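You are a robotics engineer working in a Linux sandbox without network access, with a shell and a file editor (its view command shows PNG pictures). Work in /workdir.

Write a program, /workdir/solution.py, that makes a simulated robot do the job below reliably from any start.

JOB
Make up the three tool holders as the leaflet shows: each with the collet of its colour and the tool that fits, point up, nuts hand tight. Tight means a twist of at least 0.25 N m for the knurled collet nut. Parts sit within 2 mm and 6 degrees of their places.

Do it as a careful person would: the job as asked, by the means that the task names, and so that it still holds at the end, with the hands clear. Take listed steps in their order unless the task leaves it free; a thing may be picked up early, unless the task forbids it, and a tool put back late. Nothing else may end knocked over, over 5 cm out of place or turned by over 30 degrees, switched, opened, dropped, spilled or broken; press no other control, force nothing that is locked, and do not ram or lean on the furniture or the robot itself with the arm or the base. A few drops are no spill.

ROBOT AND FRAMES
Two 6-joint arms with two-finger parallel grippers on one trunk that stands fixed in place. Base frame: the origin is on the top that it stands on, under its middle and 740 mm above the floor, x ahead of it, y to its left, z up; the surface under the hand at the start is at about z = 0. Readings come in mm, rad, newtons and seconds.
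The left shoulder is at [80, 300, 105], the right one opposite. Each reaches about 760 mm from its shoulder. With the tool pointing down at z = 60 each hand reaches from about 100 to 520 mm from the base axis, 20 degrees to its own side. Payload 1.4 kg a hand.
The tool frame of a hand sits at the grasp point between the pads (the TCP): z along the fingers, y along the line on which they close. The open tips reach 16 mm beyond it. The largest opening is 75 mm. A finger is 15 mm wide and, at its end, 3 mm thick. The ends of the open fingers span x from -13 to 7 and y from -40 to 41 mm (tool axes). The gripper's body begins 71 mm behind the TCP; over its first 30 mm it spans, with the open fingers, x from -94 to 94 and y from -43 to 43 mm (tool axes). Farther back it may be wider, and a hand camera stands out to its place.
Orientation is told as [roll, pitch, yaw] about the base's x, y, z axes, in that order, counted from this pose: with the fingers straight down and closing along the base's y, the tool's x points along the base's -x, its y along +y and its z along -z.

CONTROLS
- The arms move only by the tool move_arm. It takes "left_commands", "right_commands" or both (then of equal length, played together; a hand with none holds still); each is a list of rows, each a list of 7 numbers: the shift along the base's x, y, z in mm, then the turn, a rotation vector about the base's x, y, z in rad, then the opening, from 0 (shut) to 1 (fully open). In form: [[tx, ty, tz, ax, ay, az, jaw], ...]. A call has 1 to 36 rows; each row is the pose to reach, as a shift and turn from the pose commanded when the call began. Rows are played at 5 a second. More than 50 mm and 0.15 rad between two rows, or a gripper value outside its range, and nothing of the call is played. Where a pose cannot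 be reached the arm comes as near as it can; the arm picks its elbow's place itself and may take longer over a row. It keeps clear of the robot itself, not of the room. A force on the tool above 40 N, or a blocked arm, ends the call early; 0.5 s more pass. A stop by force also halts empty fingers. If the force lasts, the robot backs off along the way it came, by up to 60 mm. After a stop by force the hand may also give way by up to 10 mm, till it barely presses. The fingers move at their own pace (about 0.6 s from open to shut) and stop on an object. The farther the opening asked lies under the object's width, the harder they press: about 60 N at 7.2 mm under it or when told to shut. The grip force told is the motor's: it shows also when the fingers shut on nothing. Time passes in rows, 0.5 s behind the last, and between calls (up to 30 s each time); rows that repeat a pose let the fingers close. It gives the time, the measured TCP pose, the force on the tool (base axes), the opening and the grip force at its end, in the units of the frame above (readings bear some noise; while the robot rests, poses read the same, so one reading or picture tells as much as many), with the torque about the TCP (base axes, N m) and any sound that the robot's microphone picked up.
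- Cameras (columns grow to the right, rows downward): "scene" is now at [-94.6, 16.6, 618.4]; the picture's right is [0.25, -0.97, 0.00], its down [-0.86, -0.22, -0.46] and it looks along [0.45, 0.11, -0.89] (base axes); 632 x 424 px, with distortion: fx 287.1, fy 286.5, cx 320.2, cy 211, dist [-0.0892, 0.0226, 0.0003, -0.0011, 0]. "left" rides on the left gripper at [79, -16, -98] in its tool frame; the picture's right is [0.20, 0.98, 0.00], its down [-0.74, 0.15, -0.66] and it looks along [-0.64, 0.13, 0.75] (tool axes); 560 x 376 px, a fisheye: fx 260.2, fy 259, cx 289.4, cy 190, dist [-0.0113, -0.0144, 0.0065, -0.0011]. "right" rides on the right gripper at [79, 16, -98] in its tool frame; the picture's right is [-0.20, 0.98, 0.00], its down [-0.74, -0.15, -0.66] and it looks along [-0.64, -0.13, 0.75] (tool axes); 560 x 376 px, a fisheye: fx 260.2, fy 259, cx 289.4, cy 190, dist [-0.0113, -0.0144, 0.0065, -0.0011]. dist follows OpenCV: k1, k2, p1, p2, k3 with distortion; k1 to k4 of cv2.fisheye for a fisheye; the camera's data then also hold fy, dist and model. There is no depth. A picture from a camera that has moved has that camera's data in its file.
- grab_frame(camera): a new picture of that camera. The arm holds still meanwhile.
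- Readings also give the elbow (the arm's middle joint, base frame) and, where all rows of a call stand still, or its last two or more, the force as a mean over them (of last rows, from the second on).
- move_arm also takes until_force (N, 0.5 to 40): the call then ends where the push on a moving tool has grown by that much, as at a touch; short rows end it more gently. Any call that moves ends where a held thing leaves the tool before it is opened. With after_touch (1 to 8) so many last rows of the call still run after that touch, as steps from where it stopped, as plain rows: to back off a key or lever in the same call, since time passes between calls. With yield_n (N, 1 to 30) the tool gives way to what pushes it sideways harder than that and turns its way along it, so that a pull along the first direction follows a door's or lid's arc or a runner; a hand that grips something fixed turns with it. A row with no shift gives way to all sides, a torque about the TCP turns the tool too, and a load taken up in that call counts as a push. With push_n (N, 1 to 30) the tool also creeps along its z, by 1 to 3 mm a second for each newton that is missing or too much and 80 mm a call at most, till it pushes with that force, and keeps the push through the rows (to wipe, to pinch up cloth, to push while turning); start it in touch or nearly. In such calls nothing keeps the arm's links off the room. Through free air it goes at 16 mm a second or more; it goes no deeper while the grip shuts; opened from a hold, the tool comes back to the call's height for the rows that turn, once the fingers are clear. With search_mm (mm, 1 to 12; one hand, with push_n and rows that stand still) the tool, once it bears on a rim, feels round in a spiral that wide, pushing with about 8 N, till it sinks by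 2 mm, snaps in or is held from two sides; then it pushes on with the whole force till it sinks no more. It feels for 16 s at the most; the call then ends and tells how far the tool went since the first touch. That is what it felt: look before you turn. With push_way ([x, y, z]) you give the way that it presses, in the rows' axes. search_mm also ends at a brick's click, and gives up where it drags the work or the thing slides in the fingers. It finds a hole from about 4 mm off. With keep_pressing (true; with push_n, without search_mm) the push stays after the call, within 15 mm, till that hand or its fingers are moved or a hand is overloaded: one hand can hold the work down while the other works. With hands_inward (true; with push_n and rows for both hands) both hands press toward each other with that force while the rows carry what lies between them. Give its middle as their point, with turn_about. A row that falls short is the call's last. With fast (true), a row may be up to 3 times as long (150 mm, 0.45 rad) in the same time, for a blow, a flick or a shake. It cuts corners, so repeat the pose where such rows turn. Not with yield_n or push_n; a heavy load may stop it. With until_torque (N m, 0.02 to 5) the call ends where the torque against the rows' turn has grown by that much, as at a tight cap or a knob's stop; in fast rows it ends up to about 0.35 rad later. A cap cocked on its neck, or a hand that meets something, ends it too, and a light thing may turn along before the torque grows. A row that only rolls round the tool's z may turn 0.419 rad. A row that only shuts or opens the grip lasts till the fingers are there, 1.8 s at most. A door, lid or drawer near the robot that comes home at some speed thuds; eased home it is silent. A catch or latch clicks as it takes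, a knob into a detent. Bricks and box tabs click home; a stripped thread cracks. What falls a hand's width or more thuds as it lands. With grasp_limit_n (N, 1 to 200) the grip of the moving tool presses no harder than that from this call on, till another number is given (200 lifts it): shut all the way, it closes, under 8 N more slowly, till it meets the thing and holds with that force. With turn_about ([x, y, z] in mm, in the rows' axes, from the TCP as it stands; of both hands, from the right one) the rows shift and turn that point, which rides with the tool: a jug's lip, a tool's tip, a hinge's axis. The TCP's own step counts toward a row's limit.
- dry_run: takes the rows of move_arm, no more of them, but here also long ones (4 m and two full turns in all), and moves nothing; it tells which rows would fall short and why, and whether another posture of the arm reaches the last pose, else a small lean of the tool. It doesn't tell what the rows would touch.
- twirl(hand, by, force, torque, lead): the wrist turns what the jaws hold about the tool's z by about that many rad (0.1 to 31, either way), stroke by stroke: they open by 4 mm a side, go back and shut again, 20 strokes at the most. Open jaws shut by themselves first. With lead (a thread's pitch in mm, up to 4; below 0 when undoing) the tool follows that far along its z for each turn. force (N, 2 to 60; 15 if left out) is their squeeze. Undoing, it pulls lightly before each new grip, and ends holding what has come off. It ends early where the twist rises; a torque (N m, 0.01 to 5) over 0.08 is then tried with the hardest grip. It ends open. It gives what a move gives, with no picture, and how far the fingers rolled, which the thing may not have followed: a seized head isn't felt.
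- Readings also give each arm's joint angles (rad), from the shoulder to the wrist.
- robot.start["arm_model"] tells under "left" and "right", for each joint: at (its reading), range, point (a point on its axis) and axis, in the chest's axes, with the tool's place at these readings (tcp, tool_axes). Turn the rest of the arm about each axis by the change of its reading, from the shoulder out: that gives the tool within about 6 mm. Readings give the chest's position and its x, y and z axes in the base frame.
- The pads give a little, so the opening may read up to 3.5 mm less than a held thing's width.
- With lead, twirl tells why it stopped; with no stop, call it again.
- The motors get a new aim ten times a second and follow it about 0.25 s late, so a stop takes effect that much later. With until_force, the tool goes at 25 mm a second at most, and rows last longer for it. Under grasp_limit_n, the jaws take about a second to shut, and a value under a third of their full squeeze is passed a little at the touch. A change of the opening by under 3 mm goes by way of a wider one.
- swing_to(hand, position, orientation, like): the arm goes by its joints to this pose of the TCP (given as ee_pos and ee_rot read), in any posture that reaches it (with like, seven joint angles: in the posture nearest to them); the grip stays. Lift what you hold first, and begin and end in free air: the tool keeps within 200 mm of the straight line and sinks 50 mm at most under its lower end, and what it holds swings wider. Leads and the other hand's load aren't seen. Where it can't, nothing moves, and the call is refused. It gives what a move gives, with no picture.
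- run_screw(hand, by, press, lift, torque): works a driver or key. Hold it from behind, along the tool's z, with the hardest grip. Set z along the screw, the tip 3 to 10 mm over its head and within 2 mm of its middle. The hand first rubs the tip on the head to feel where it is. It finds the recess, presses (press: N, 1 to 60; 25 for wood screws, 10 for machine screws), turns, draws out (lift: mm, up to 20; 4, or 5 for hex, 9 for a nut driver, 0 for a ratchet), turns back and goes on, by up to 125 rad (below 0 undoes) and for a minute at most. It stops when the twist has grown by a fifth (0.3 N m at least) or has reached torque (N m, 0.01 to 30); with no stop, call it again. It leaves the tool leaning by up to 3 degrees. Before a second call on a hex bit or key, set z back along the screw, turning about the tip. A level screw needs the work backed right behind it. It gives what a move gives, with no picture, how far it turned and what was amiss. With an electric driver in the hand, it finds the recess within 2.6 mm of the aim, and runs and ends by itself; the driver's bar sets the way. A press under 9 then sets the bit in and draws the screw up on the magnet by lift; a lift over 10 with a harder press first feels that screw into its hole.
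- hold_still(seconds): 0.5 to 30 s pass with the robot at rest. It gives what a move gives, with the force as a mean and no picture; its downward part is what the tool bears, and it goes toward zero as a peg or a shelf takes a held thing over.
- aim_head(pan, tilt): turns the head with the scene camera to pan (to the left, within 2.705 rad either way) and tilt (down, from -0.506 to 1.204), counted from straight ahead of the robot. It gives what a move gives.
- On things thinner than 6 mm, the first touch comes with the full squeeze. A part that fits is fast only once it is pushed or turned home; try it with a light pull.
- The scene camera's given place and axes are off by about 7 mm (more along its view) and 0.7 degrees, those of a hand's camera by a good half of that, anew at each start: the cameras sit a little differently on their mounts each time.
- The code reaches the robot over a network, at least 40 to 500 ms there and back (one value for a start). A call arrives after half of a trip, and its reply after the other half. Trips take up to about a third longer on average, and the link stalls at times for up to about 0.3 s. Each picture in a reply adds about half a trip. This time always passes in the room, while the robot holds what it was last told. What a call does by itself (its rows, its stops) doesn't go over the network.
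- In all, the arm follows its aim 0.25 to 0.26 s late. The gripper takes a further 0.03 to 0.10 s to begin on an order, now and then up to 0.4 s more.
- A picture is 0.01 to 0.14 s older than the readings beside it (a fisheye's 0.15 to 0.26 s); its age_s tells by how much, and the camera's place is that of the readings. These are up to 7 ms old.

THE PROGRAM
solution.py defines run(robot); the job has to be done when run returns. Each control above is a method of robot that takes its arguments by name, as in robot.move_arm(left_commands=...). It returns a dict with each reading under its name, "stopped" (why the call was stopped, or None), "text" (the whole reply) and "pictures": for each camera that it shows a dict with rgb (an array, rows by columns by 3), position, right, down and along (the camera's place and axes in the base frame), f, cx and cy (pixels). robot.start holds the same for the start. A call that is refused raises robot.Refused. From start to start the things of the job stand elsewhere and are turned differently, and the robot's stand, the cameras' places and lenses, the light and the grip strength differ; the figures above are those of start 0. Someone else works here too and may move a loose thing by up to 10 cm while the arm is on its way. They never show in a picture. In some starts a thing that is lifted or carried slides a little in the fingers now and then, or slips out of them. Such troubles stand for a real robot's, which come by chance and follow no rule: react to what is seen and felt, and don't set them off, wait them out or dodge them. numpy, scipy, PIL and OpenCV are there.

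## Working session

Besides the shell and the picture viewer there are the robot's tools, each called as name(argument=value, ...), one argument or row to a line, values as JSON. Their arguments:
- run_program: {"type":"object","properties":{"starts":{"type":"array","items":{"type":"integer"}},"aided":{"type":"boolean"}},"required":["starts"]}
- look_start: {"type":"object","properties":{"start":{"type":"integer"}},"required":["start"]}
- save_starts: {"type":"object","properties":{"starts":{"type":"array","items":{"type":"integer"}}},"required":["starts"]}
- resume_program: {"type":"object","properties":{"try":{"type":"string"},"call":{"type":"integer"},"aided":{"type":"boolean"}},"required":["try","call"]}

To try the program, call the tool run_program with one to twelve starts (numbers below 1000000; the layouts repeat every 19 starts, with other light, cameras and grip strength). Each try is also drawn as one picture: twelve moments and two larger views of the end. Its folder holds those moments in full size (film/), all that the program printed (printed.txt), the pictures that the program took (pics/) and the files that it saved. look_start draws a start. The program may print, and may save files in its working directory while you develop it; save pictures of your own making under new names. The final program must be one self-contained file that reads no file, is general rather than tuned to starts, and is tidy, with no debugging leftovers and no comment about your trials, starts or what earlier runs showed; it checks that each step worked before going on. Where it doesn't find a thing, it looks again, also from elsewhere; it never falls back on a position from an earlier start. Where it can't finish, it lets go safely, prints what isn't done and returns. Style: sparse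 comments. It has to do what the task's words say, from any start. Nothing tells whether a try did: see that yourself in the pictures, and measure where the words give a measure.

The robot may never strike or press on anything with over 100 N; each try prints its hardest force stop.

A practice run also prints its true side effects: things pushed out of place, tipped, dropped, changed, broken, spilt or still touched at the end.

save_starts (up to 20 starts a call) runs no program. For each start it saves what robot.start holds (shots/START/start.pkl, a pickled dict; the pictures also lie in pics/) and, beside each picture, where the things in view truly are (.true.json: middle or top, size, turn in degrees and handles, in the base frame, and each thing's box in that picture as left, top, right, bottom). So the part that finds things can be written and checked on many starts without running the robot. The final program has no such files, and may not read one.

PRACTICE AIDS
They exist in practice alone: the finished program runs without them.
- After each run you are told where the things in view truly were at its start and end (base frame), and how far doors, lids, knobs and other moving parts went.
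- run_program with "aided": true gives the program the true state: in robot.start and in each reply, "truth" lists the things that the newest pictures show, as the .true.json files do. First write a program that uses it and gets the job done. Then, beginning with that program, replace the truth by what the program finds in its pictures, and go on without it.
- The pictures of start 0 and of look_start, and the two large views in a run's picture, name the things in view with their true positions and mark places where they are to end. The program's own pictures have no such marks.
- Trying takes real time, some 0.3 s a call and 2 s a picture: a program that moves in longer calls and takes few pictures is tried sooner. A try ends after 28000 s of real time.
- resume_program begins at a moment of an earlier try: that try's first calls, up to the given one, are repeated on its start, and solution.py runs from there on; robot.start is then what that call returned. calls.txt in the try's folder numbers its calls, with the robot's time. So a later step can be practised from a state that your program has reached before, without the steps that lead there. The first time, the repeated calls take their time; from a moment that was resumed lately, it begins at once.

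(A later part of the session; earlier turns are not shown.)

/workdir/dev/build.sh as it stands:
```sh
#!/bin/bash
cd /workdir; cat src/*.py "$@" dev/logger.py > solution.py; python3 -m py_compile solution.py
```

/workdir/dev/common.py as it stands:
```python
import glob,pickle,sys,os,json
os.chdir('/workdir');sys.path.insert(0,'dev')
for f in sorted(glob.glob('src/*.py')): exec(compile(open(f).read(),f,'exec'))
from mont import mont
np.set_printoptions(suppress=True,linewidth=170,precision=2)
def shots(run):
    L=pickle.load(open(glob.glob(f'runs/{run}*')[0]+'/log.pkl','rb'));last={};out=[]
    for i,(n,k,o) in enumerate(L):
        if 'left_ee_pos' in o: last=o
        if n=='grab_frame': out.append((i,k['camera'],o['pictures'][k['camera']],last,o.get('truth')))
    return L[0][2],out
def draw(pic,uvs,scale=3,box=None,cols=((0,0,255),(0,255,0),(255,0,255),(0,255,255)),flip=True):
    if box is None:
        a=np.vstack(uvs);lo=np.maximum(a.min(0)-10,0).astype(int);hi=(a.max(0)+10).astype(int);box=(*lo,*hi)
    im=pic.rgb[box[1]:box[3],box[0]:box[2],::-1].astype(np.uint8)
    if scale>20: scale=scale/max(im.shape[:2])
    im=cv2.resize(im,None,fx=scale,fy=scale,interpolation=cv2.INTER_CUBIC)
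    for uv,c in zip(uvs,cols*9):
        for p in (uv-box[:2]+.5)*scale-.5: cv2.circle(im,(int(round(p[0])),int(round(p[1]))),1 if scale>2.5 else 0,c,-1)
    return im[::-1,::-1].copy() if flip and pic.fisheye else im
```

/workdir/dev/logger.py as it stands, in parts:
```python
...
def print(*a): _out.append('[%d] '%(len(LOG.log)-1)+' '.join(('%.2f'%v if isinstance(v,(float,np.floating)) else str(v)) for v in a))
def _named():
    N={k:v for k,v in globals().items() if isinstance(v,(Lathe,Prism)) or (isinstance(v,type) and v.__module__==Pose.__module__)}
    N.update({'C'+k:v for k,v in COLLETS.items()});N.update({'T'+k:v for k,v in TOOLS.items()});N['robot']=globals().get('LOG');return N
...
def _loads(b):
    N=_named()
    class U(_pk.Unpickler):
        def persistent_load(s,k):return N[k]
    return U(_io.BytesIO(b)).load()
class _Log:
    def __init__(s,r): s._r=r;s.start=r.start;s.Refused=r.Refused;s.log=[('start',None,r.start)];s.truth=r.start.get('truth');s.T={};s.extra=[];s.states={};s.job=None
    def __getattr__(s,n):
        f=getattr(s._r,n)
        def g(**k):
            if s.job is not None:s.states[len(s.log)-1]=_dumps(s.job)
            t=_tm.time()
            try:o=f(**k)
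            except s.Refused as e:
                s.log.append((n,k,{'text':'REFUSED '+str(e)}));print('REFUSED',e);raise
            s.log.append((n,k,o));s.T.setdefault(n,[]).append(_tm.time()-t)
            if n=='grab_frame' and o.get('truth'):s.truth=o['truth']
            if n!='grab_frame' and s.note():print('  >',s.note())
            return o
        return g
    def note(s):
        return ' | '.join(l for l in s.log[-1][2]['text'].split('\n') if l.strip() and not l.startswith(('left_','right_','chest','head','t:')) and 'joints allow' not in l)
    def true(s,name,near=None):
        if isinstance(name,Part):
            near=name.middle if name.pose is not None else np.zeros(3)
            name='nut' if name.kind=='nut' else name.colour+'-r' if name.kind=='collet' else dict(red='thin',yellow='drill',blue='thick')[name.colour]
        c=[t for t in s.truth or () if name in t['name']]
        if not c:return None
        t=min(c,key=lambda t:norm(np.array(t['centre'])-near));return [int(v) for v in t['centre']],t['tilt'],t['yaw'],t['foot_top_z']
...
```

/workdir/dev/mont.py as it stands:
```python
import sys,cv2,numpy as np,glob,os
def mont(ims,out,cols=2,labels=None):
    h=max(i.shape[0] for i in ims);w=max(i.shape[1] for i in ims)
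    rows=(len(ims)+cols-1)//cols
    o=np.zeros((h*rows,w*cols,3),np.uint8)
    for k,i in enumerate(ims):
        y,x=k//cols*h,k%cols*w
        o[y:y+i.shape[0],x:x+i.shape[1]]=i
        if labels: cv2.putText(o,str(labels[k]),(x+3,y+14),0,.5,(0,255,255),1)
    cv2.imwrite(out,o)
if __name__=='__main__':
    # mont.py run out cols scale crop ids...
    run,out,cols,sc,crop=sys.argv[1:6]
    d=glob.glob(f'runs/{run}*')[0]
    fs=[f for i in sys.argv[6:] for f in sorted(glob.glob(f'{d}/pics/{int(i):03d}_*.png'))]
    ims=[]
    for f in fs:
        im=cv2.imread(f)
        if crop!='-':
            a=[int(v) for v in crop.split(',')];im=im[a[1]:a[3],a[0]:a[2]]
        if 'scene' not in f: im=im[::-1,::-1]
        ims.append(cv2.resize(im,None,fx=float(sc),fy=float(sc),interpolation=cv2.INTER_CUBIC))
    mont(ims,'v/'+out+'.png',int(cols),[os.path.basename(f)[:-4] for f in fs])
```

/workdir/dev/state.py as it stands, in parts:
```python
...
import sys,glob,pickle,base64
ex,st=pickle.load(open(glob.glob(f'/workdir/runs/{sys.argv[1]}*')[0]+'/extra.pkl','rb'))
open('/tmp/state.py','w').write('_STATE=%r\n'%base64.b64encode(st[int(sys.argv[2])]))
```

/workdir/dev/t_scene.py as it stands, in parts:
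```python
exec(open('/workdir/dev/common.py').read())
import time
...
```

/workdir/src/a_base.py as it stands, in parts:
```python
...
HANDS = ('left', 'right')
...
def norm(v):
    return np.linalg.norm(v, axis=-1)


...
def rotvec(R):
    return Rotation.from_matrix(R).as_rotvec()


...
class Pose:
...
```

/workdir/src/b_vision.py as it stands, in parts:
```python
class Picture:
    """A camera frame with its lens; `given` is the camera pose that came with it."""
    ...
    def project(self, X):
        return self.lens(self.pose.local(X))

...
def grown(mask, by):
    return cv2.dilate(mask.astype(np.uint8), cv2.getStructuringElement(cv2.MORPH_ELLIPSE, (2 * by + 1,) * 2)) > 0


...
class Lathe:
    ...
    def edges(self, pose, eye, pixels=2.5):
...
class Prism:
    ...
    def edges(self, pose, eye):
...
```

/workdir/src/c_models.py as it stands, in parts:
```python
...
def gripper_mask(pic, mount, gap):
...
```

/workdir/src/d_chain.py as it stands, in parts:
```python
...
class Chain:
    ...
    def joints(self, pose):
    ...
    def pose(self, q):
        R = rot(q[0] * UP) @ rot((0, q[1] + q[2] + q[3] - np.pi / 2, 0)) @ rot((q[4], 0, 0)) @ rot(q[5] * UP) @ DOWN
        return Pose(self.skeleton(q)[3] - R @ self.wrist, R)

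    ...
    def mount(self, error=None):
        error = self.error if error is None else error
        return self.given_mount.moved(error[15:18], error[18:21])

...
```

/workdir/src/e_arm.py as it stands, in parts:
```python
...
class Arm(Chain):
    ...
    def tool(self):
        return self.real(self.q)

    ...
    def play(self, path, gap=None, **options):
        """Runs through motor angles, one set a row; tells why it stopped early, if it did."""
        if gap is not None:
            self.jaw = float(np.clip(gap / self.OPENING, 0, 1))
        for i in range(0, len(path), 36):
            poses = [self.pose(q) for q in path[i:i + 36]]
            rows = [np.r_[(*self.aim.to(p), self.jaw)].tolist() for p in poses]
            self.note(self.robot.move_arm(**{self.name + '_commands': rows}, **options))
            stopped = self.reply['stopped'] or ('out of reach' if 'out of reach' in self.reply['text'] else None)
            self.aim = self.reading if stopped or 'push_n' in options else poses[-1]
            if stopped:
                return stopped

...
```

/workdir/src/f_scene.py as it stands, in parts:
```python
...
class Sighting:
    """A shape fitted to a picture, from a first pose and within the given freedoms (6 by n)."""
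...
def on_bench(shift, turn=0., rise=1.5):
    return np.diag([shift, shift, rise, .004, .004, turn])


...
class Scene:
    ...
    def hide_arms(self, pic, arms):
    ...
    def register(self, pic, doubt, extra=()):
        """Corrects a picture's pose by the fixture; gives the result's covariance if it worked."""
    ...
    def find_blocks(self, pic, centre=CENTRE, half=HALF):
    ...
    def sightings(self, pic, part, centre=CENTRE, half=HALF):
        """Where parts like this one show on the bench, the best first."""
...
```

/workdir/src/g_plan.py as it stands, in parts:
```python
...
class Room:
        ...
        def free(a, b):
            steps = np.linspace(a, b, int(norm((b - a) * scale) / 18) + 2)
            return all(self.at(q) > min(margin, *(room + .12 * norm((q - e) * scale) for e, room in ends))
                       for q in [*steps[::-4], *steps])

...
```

```bash
cd /workdir && cut -c1-200 runs/007_start8/log.txt; ls runs/007_start8/pics | grep png | tr '\n' ' '
```

```text
[4] look left 0.74 573 [ 6.24 10.51  2.31] [ 3.69  0.42 -2.11]
[4] cal 0.54 [276.45  12.15 168.29]
[6] look left 0.75 845 [ 0.02  2.12 -0.82] [ 0.11 -0.38  0.  ]
[6] cal 0.54 [258.36 -26.38 170.2 ]
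[8] look left 0.59 631 [-0.74 -1.4   0.46] [0.05 0.34 0.08]
[8] cal 0.54 [309.1    7.75 170.87]
[11] look right 0.68 769 [-8.46 10.4  -1.43] [-0.35 -3.44  0.75]
[11] cal 0.56 [ 265.99 -155.39  170.76]
[13] look right 0.62 687 [ 0.09 -0.09 -0.65] [0.41 0.2  0.2 ]
[13] cal 0.51 [ 298.71 -184.69  149.53]
[15] look right 0.69 840 [ 0.5   0.27 -1.05] [-0.23 -0.14  0.05]
[15] cal 0.51 [ 265.15 -132.96  150.74]
[17] look right 0.68 547 [ 2.3  -1.24 -0.2 ] [ 0.77 -0.31  0.04]
[17] block None ([175, -374, 13], 0, -78.0, [0.0, 26.0])
[19] look right 0.79 14 [0. 0. 0.] [0. 0. 0.]
[19] block None ([175, -374, 13], 0, -78.0, [0.0, 26.0])
[22] fixture [306.18 -94.22  -0.  ] [('collet for the red holder', array([390., 109.,   0.])), ('collet for the yellow holder', array([ 178., -126.,    0.])), ('collet for the blue holder', array([376
[22] plan collet for the blue holder 0.80 left (np.float64(-0.2617993877991494), np.float64(-1.0471975511965976), 0.65)
[24] look left 0.23 40 [0. 0. 0.] [0. 0. 0.]
[24] seen [368.32 211.34  15.15] 0.48 ([379, 204, 17], 0, -121.0, [0.0, 34.0])
[24] off [ 16.94  -7.16 -40.5 ]
[26] look left 0.23 22 [0. 0. 0.] [0. 0. 0.]
[26] seen [368.71 211.33  15.88] 0.31 ([379, 204, 17], 0, -121.0, [0.0, 34.0])
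[26] off [0.62 1.15 1.51]
[28] gap 23.90 49.80 [-0.8  0.3  1. ] [ 0.31 -0.35  1.15]
[29] look left 0.28 25 [0. 0. 0.] [0. 0. 0.]
[29]   hand [ 0.72  0.15 -1.29] [0.27 0.25 0.  ] 0.65 [369.55 210.82  14.37] 
[29]   hand [-1.59 -0.15 -0.43] [ 0.13 -0.05  0.  ] 0.52 [367.18 211.19  15.23] ([379, 204, 17], 0, -121.0, [0.0, 34.0])
[30] lifted 23.90 [-1.4 -0.3 -1.2]
[31] look left 0.21 27 [0. 0. 0.] [0. 0. 0.]
[31]   hand [ 1.94  0.21 -0.71] [0.06 0.29 0.  ] 0.67 [367.68 213.13  51.28] 
[31]   hand [ 0.92  0.02 -0.25] [ 0.02 -0.05  0.  ] 0.61 [366.56 213.23  51.76] ([376, 205, 54], 1, -121.0, [37.0, 71.0])
[34] look left 0.67 549 [-0.06  0.08 -1.15] [ 0.36  0.16 -0.44]
[34]   hand [-0.34 -0.3   0.86] [-0.12  1.92  0.  ] 0.36 [ 303.62 -193.12  115.05] 
[34]   hand [ 3.61 -0.26  0.11] [-0.01  0.02  0.  ] 0.31 [ 305.28 -196.05  114.24] ([310, -202, 110], 1, -166.0, [93.0, 127.0])
[34] hover off [1.19 1.44] [0.8  2.21 8.57] [-1.31 -0.51  0.64]
[36] look left 0.69 553 [-0.57 -0.63 -0.03] [ 0.13 -0.05 -0.19]
[36]   hand [-5.16  0.51 -0.21] [ 0.39  5.99 -0.  ] 0.35 [ 304.22 -189.01  117.32] 
[36]   hand [0.29 0.17 0.03] [ 0.11  0.01 -0.  ] 0.29 [ 305.84 -192.33  117.59] ([310, -198, 113], 1, -165.0, [96.0, 131.0])
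[36] hover off [ 0.6  -2.17] [ 0.36 -1.59  5.26] [-0.97 -0.38  0.08]
[38] look left 0.70 571 [-0.17 -0.18  0.  ] [ 0.03 -0.03 -0.11]
[38]   hand [-4.45  0.48  0.22] [ 0.05  3.34 -0.  ] 0.37 [ 303.82 -188.99  116.89] 
[38]   hand [-3.32  0.48 -0.05] [ 0.07  0.02 -0.  ] 0.28 [ 303.88 -189.11  116.64] ([309, -198, 112], 1, -165.0, [95.0, 130.0])
[38] hover off [ 2.59 -5.37] [ 2.27 -4.83  6.27] [-0.9  -0.52  0.14]
[40] sink 12 z 88.09 lag [-0.91  1.98 -5.92] [ 0.1 -2.5  0.1] 23.80
[41] look left 0.66 589 [ 0.11  0.2  -0.15] [ 0.04 -0.06 -0.05]
[41]   hand [-0.89 -0.2   0.14] [-0.06  3.28  0.  ] 0.32 [ 305.14 -192.56  104.61] 
[41]   hand [ 3.44 -0.79  0.11] [ 0.06  0.   -0.  ] 0.24 [ 306.27 -195.79  104.55] ([311, -201, 100], 1, -165.0, [83.0, 117.0])
[42] sink 22 z 83.25 lag [-1.49  2.26 -0.75] [ 0.6 -0.6  2.1] 23.80
[43] look left 0.65 593 [0.07 0.08 0.1 ] [-0.03 -0.16 -0.15]
[43]   hand [-0.07 -0.4   0.96] [0.1  1.01 0.  ] 0.31 [ 304.52 -192.44  101.48] 
[43]   hand [ 4.   -0.27  0.14] [0.01 0.02 0.  ] 0.29 [ 306.54 -195.63  100.65] ([310, -201, 96], 0, -165.0, [79.0, 113.0])
[46] look left 0.66 627 [ 0.17  0.13 -0.06] [-0.06 -0.07 -0.05]
[46] released ([310, -200, 94], 0, -165.0, [77.0, 111.0])
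[48] look left 0.68 403 [-0.13 -0.12  0.21] [-0.08 -0.09 -0.2 ]
[48] left ([310, -200, 94], 0, -165.0, [77.0, 111.0])
[48] plan collet for the yellow holder 0.25 left (np.float64(-1.3089969389957472), np.float64(-1.0471975511965976), 0.5)
[50] look left 0.59 517 [ 1.05 -1.43  0.13] [0.06 0.18 0.37]
[50] seen [ 179.1  -127.81   16.55] 0.75 ([182, -132, 17], 0, 129.0, [0.0, 34.0])
[50] off [  2.99 -21.63 -37.22]
[52] look left 0.52 322 [ 0.8  -0.79  0.45] [-0.03  0.18  0.03]
[52] seen [ 179.84 -127.62   16.78] 0.70 ([182, -132, 17], 0, 129.0, [0.0, 34.0])
[52] off [ 1.28 -0.56  1.62]
[54] gap 24.40 49.50 [ 0.2 -1.3 -0.2] [ 0.49 -1.72  2.25]
[55] look left 0.51 363 [0.35 0.14 0.06] [ 0.13  0.13 -0.11]
[55]   hand [-0.42  0.1   0.49] [0.25 0.49 0.  ] 0.68 [ 179.24 -126.76   16.71] 
[55]   hand [0.56 0.12 0.15] [0.08 0.05 0.  ] 0.64 [ 179.54 -127.56   16.37] ([182, -132, 17], 0, 129.0, [0.0, 34.0])
[56] lifted 24.40 [-0.6  1.3 -2.3]
[57] look left 0.59 548 [-2.08 -0.46  0.  ] [ 0.02  0.18 -0.23]
[57]   hand [-0.69 -0.03  0.22] [0.18 0.42 0.  ] 0.73 [ 179.13 -126.61   51.79] 
[57]   hand [-0.11 -0.02  0.07] [0.07 0.04 0.  ] 0.71 [ 179.29 -127.05   51.63] ([183, -131, 52], 1, 130.0, [35.0, 69.0])
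[60] look left 0.70 766 [-0.37 -0.09  0.37] [-0.02 -0.04 -0.13]
[60]   hand [-1.1  -0.07  0.36] [ 0.27  0.42 -0.  ] 0.70 [304.06 -90.81 119.  ] 
[60]   hand [-0.36 -0.06  0.12] [0.13 0.04 0.  ] 0.68 [304.41 -91.33 118.75] ([308, -97, 119], 1, 144.0, [102.0, 136.0])
[60] hover off [ 1.79 -3.15] [ 1.71 -2.64  4.15] [-0.89 -0.1   0.24]
[62] look left 0.69 765 [0.28 0.26 0.1 ] [-0.03  0.01 -0.08]
[62]   hand [-0.73  0.08  0.25] [0.36 0.32 0.  ] 0.68 [305.6  -90.43 116.93] 
[62]   hand [-0.29  0.    0.11] [0.11 0.04 0.  ] 0.67 [305.78 -90.74 116.77] ([309, -96, 117], 1, 144.0, [100.0, 134.0])
[62] hover off [ 0.52 -3.79] [ 0.27 -3.17  6.1 ] [-1.05 -0.42  0.02]
[64] look left 0.69 761 [0.55 0.29 0.18] [ 0.01 -0.03 -0.02]
[64]   hand [-0.37  0.07  0.12] [ 0.26  0.28 -0.  ] 0.69 [305.15 -91.44 119.44] 
[64]   hand [-0.07  0.02  0.04] [0.08 0.03 0.  ] 0.68 [305.26 -91.64 119.36] ([309, -97, 120], 1, 144.0, [103.0, 137.0])
[64] hover off [ 0.99 -2.84] [ 0.83 -2.33  3.54] [-0.9  -0.25  0.15]
[66] sink 12 z 89.52 lag [ 0.4   1.83 -4.32] [ 3.  -4.5  0.7] 24.40
[67] look left 0.66 787 [ 0.25  0.69 -0.12] [ 0.02 -0.01  0.01]
[67]   hand [-0.7   0.14  0.2 ] [ 0.14  0.37 -0.  ] 0.68 [305.63 -92.05 106.47] 
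[67]   hand [0.04 0.02 0.  ] [-0.02  0.01 -0.  ] 0.65 [305.88 -92.63 106.26] ([310, -98, 106], 1, 144.0, [89.0, 124.0])
[68] sink 22 z 84.98 lag [0.2  0.29 1.14] [ 0.1 -0.4  1.9] 24.40
[69] look left 0.66 796 [0.12 0.45 0.45] [-0.05 -0.06 -0.03]
[69]   hand [-0.27 -0.09  0.08] [-0.07  0.26 -0.  ] 0.69 [305.85 -93.82 102.57] 
[69]   hand [ 0.09 -0.06 -0.  ] [-0.02  0.01 -0.  ] 0.68 [306.   -94.06 102.49] ([310, -100, 103], 0, 144.0, [86.0, 120.0])
[72] look left 0.67 782 [0.02 0.39 0.37] [-0.08 -0.   -0.07]
[72] released ([310, -100, 94], 0, 144.0, [77.0, 111.0])
[74] look left 0.70 669 [ 0.11 -0.27  0.38] [-0.09 -0.06 -0.11]
[74] left ([310, -100, 94], 0, 144.0, [77.0, 111.0])
[74] Traceback (most recent call last):
  File "solution.py", line 1248, in run
    else:_run(r)
         ~~~~^^^
  File "solution.py", line 1194, in run
    part=S.tools[c];seat=Pose(H.p+75*UP);arm,hold,s0,s1=J.choose(part,seat,55);J.pick(arm,part,hold,s0)
                                                        ~~~~~~~~^^^^^^^^^^^^^^
  File "solution.py", line 1133, in choose
    a=min((pick.cost([g.moved(UP*40),g,g.moved(-45*g.z)]),s) for s in SPINS for g in [hand_at(Pose(part.pose.p),s,hold)])
  File "solution.py", line 1133, in <genexpr>
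    a=min((pick.cost([g.moved(UP*40),g,g.moved(-45*g.z)]),s) for s in SPINS for g in [hand_at(Pose(part.pose.p),s,hold)])
                                                                                                   ^^^^^^^^^^^
AttributeError: 'NoneType' object has no attribute 'p'

[74] wall 208.75 cpu 9.61 {'move_arm': (42, 142), 'grab_frame': (31, 57), 'aim_head': (1, 1)}
000_left.png 000_right.png 000_scene.png 005_left.png 008_left.png 010_left.png 014_right.png 016_right.png 019_right.png 021_right.png 024_right.png 027_scene.png 029_left.png 032_left.png 036_left.png 038_left.png 042_left.png 045_left.png 047_left.png 051_left.png 054_left.png 057_left.png 059_left.png 062_left.png 064_left.png 068_left.png 070_left.png 074_left.png 077_left.png 079_left.png 083_left.png 085_left.png 089_left.png 091_left.png 
```

```bash
cd /workdir && cat >> dev/common.py <<'E'
class Run:
    "a logged try, with the program's state before each call"
    def __init__(s,run,extra=None):
        s.dir=glob.glob(f'runs/{run}*')[0];s.L=pickle.load(open(s.dir+'/log.pkl','rb'));s.extra,s.states=pickle.load(open(s.dir+'/extra.pkl','rb'))
    def job(s,i): return _loads(s.states[i])
    def pic(s,i):
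        "picture of call i, posed with the state after it"
        n,k,o=s.L[i];c=k['camera'];pic=Picture(o['pictures'][c]);J=s.job(i if i in s.states else i-1)
        if c!='scene':
            a=J.arms[HANDS.index(c)];pic.pose=a.tool@a.mount();pic.free[grown(gripper_mask(pic,a.mount(),a.gap),3)]=0
            J.scene.hide_arms(pic,[b for b in J.arms if b is not a]);return pic,J,a
        J.scene.hide_arms(pic,J.arms);return pic,J,None
    def truth(s,i,name,near=0):
        c=[t for t in s.L[i][2].get('truth',()) if name in t['name']]
        return min(c,key=lambda t:norm(np.array(t['centre'])-near)) if c else None
import io as _io,pickle as _pk
_s=open('dev/logger.py').read();exec(_s[_s.index('def _named'):_s.index('class _Log')])
if 'Job' not in globals():
    class Job:pass
E
cat > dev/m.py <<'E'
# m.py run cols scale crop|- calls...  -> v/m.png (pictures by call number)
import sys,pickle,glob,cv2,numpy as np
sys.path.insert(0,'/workdir/dev');from mont import mont
run,cols,sc,crop=sys.argv[1:5];L=pickle.load(open(glob.glob(f'/workdir/runs/{run}*')[0]+'/log.pkl','rb'));ims=[]
for i in sys.argv[5:]:
    n,k,o=L[int(i)];c=k['camera'] if k else 'scene';im=np.array(o['pictures'][c]['rgb'],np.uint8)[...,::-1]
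    if c!='scene':im=im[::-1,::-1]
    if crop!='-':a=[int(v) for v in crop.split(',')];im=im[a[1]:a[3],a[0]:a[2]]
    ims.append(cv2.resize(im,None,fx=float(sc),fy=float(sc),interpolation=cv2.INTER_CUBIC if float(sc)>1 else cv2.INTER_AREA))
mont(ims,'/workdir/v/m.png',int(cols),sys.argv[5:])
E
python3 dev/m.py 007 2 1 - 17 19 24 29 36 62
cat > /tmp/a.py <<'E'
exec(open('/workdir/dev/common.py').read())
R=Run('007');prev={}
for i,(n,k,o) in enumerate(R.L):
    if n=='move_arm' and i in R.states:
        h='left' if 'left_commands' in k else 'right';a=R.job(i).arms[HANDS.index(h)];c=a.joints(a.aim)
        if i>22:print(i,len(k[h+'_commands']),'q',a.q[:4],'dcmd',((c-prev.get(h,c))*1000).round().astype(int),'err',((a.q-c)*1000).round().astype(int),a.force)
        prev[h]=c
E
python3 /tmp/a.py
```

```text
23 18 q [-0.29 -0.32  2.14 -0.96] dcmd [-1819    96   625  -824    33    47] err [  6  -1 -10   7   0   0] [0.3 0.9 1.4]
25 18 q [-0.29 -0.17  2.2  -1.17] dcmd [  -2  150   51 -201    2    2] err [ 1  0  2 -2 -6 -4] [1.3 0.3 0. ]
27 16 q [-0.29 -0.17  2.21 -1.18] dcmd [ 0  0 -3  3  0  0] err [ 1  0  6 -7 -2 -3] [-0.4  0.6 -0.2]
28 2 q [-0.29 -0.17  2.21 -1.18] dcmd [0 0 0 0 0 0] err [ 2  0  6 -8 -3 -3] [-0.8  0.3  1. ]
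30 11 q [-0.29 -0.23  2.08 -0.98] dcmd [   8  -59 -132  193    6    6] err [-3  2 14 -1 -5 -9] [-1.4 -0.3 -1.2]
32 15 q [-1.12  0.69  0.62 -0.46] dcmd [ -837   939 -1471   528    18    28] err [  2 -15  27 -10  -7   0] [-0.1  1.  -1.3]
33 16 q [-1.12  0.7   0.68 -0.5 ] dcmd [  0 -15  65 -51   0   0] err [-1  3 14 -1  0 -2] [-1.3  1.8 -2.4]
35 16 q [-1.12  0.67  0.71 -0.51] dcmd [  1 -28  42 -21   4   5] err [ 2  5  5  7 -4  0] [ 0.7 -1.1 -0.2]
37 16 q [-1.12  0.67  0.72 -0.52] dcmd [ 1 -4  7 -4 -4  1] err [ 1  6  8  3 -4  0] [-0.7  1.1 -1.9]
39 16 q [-1.12  0.69  0.68 -0.51] dcmd [ -1  20 -34  14   0   1] err [ 0  6  7  3  2 -3] [ 3.5 -4.9  1.7]
40 12 q [-1.12  0.68  0.75 -0.56] dcmd [  0 -12  68 -56   0   0] err [-1  6  7  3  2 -1] [ 0.1 -2.5  0.1]
42 10 q [-1.12  0.66  0.81 -0.61] dcmd [  0  -7  51 -44   0   0] err [-1 -7 12  0  2  0] [ 0.6 -0.6  2.1]
44 2 q [-1.12  0.66  0.81 -0.61] dcmd [-2 -6 10  3  3 -1] err [ 0 -2  2 -2 -2 -1] [ 0.2 -1.7  2.1]
45 2 q [-1.12  0.66  0.81 -0.61] dcmd [0 0 0 0 0 0] err [ 0 -1  8 -4 -2  0] [ 0.4 -1.5 -0.2]
47 5 q [-1.12  0.67  0.66 -0.48] dcmd [   1   29 -168  140    0    0] err [  1 -18  18 -14  -2  -1] [-0.6  1.4 -0.2]
49 10 q [-1.31  0.28  1.48 -0.75] dcmd [-187 -414  852 -291  -44  -59] err [  7  13 -10  11   2   5] [ 0.7 -2.5  0.8]
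51 19 q [-1.31  0.39  1.5  -0.89] dcmd [  -1  117    6 -123    0    1] err [-2  0  6 -6 -1 -2] [ 0.3  0.9 -1.2]
53 16 q [-1.31  0.39  1.51 -0.89] dcmd [ 1  0 -1  1 -1 -1] err [ 0 -1 11 -9 -2 -1] [ 0.5 -0.7 -0.6]
54 2 q [-1.31  0.39  1.5  -0.89] dcmd [0 0 0 0 0 0] err [ 0 -1 10 -5 -2 -1] [ 0.2 -1.3 -0.2]
56 11 q [-1.3   0.37  1.38 -0.72] dcmd [   9  -29 -125  157    6    5] err [-2  9 11  0 -4 -5] [-0.6  1.3 -2.3]
58 10 q [-1.02  0.41  1.01 -0.41] dcmd [ 286   66 -383  319  -23  -35] err [ -6 -16  27  -3   3   0] [-1.1  3.4 -2.7]
59 16 q [-1.02  0.42  1.05 -0.45] dcmd [  0  -6  49 -43   0   0] err [ 1 -1 15 -1  1 -3] [-0.1  0.4 -1. ]
61 16 q [-1.01  0.43  1.05 -0.45] dcmd [ 3  1  0 -2 -3  1] err [ 2  4 13  1 -1 -3] [ 0.3  0.4 -1.4]
63 16 q [-1.01  0.43  1.04 -0.44] dcmd [-1  0  0 -1 -1  1] err [ 1  4  4  8 -2 -4] [-0.5  0.  -2.4]
65 16 q [-1.02  0.43  1.05 -0.45] dcmd [ 0 -1  2 -2 -2  0] err [ 0  8 11 -2  1 -4] [ 1.6 -1.4 -1.3]
66 12 q [-1.01  0.42  1.1  -0.5 ] dcmd [  0  -5  55 -50   0   0] err [ 5  7  3  2 -5 -2] [ 3.  -4.5  0.7]
68 10 q [-1.02  0.41  1.13 -0.54] dcmd [  0  -2  42 -40   0   0] err [ 0 -2 -1  2  0 -4] [ 0.1 -0.4  1.9]
70 2 q [-1.01  0.41  1.13 -0.54] dcmd [-1 -1 -3  3  2 -4] err [ 2 -1  1 -1 -2 -1] [ 0.8 -0.8  0.6]
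71 2 q [-1.02  0.41  1.13 -0.54] dcmd [0 0 0 0 0 0] err [ 2 -1  0  0 -1  1] [ 0.4 -1.2  0.5]
73 5 q [-1.01  0.41  1.01 -0.42] dcmd [   1   12 -137  125    0   -1] err [  2 -11  12  -9  -2   0] [-1.6  1.7 -1.7]
```

View /workdir/v/m.png

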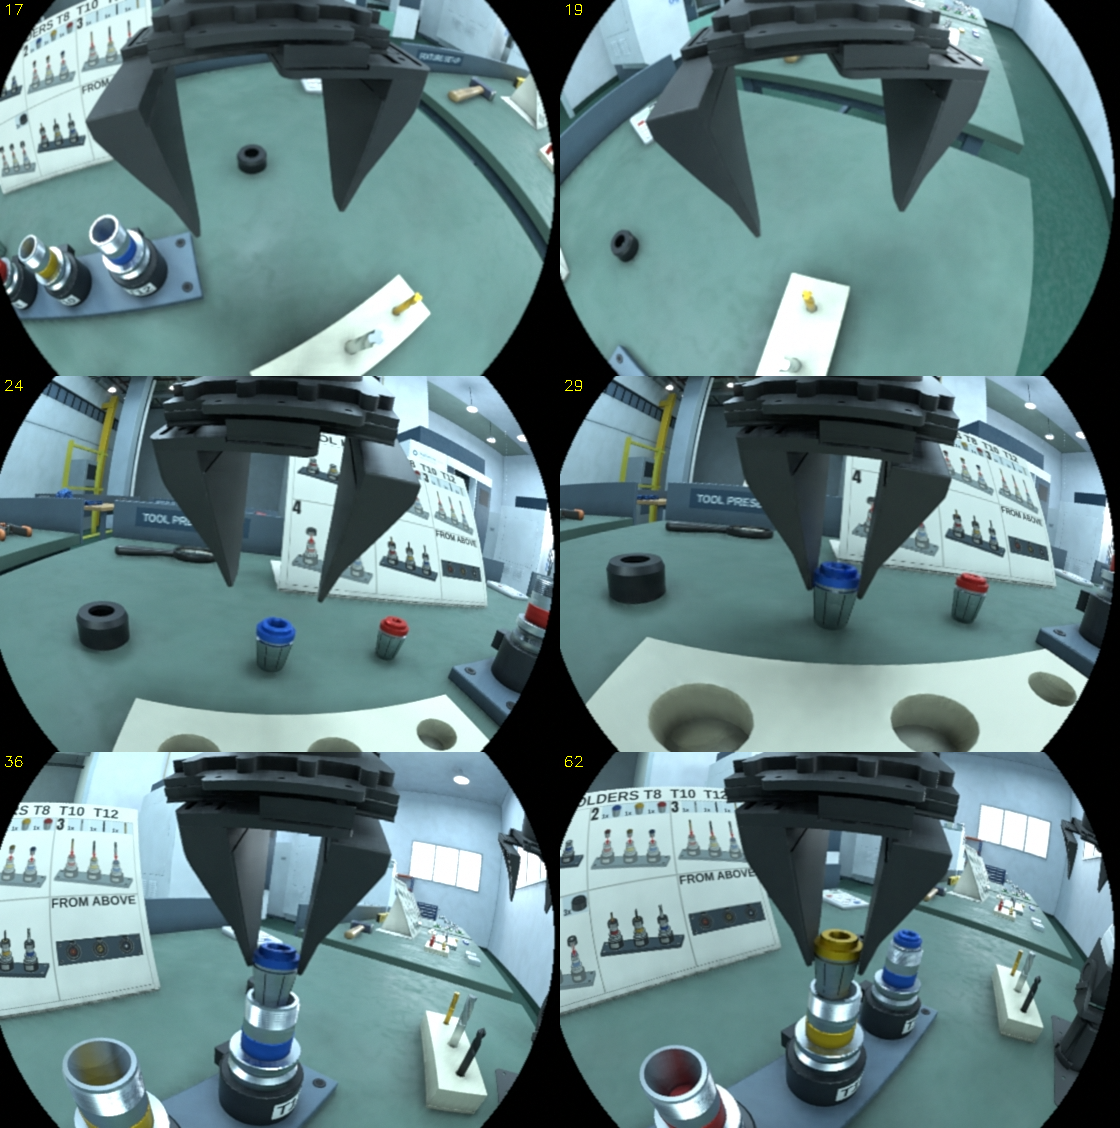

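```bash
cd /workdir && cat > /tmp/a.py <<'E'
exec(open('/workdir/dev/common.py').read())
R=Run('007');ims=[]
for i in (4,6,8,11,13,15,22,36,62):
    pic,J,a=R.pic(i);S=J.scene
    if a is None:S.register(pic,np.diag([5,5,10,.01,.01,.01])**2)
    S.collet_block.pose=None;S.find_blocks(pic);print(i,[t.pose and t.pose.p[:2]-S.fixture.p[:2]+(310,-100) for t in (S.tool_block,S.collet_block,S.tools['red'])])
    if i==22:ims.append(draw(pic,[np.zeros((1,2))],1,(0,0,632,424)))
    if i==62 and S.tool_block.pose:ims.append(draw(pic,[pic.project(t.shape.edges(t.pose,pic.pose.p).X) for t in (S.tool_block,*S.tools.values())],420))
pic,J,a=R.pic(24);S=J.scene;p=S.collets['blue']
for f in S.sightings(pic,p,p.pose.p,130):print(f.pose.p,f.why)
t=Pose(np.array([379,204,0])+S.fixture.p-(310,-100,0))
f=Sighting(pic,p.shape,t,on_bench(5,0,5));print(f.pose.p,f.score,t.p,rotvec(S.fixture.R))
ims.append(draw(pic,[pic.project(p.shape.edges(q,pic.pose.p).X) for q in (p.pose,f.pose)],420))
pic,J,a=R.pic(29);S=J.scene;b=S.collet_block
f=Sighting(pic,b.shape,b.pose,on_bench(5,.05,3),(),(14,10,8,6,4,3))
ims.append(draw(pic,[pic.project(b.shape.edges(q,pic.pose.p).X) for q in (b.pose,f.pose)],1.1,(0,0,560,376)))
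mont(ims,'v/a.png',2)
E
python3 /tmp/a.py
```

```text
4 [array([ 176.11, -374.57]), None, array([ 188.1 , -429.27])]
6 [None, array([283.52, 187.94]), None]
8 [None, None, None]
11 [None, None, None]
13 [None, None, None]
15 [array([ 175.63, -371.4 ]), None, array([ 187.39, -426.15])]
22 [None, array([285.  , 189.82]), None]
36 [array([ 177.63, -374.82]), None, array([ 189.88, -429.46])]
62 [array([ 176.51, -375.58]), None, array([ 188.59, -430.26])]
[369.74 211.03  -2.86] [ 0.57  0.84  0.    0.77 61.1  94.41]
[367.6  211.36   4.3 ] 0.193218973201756 [375.18 209.78   0.  ] [0. 0. 0.]
```

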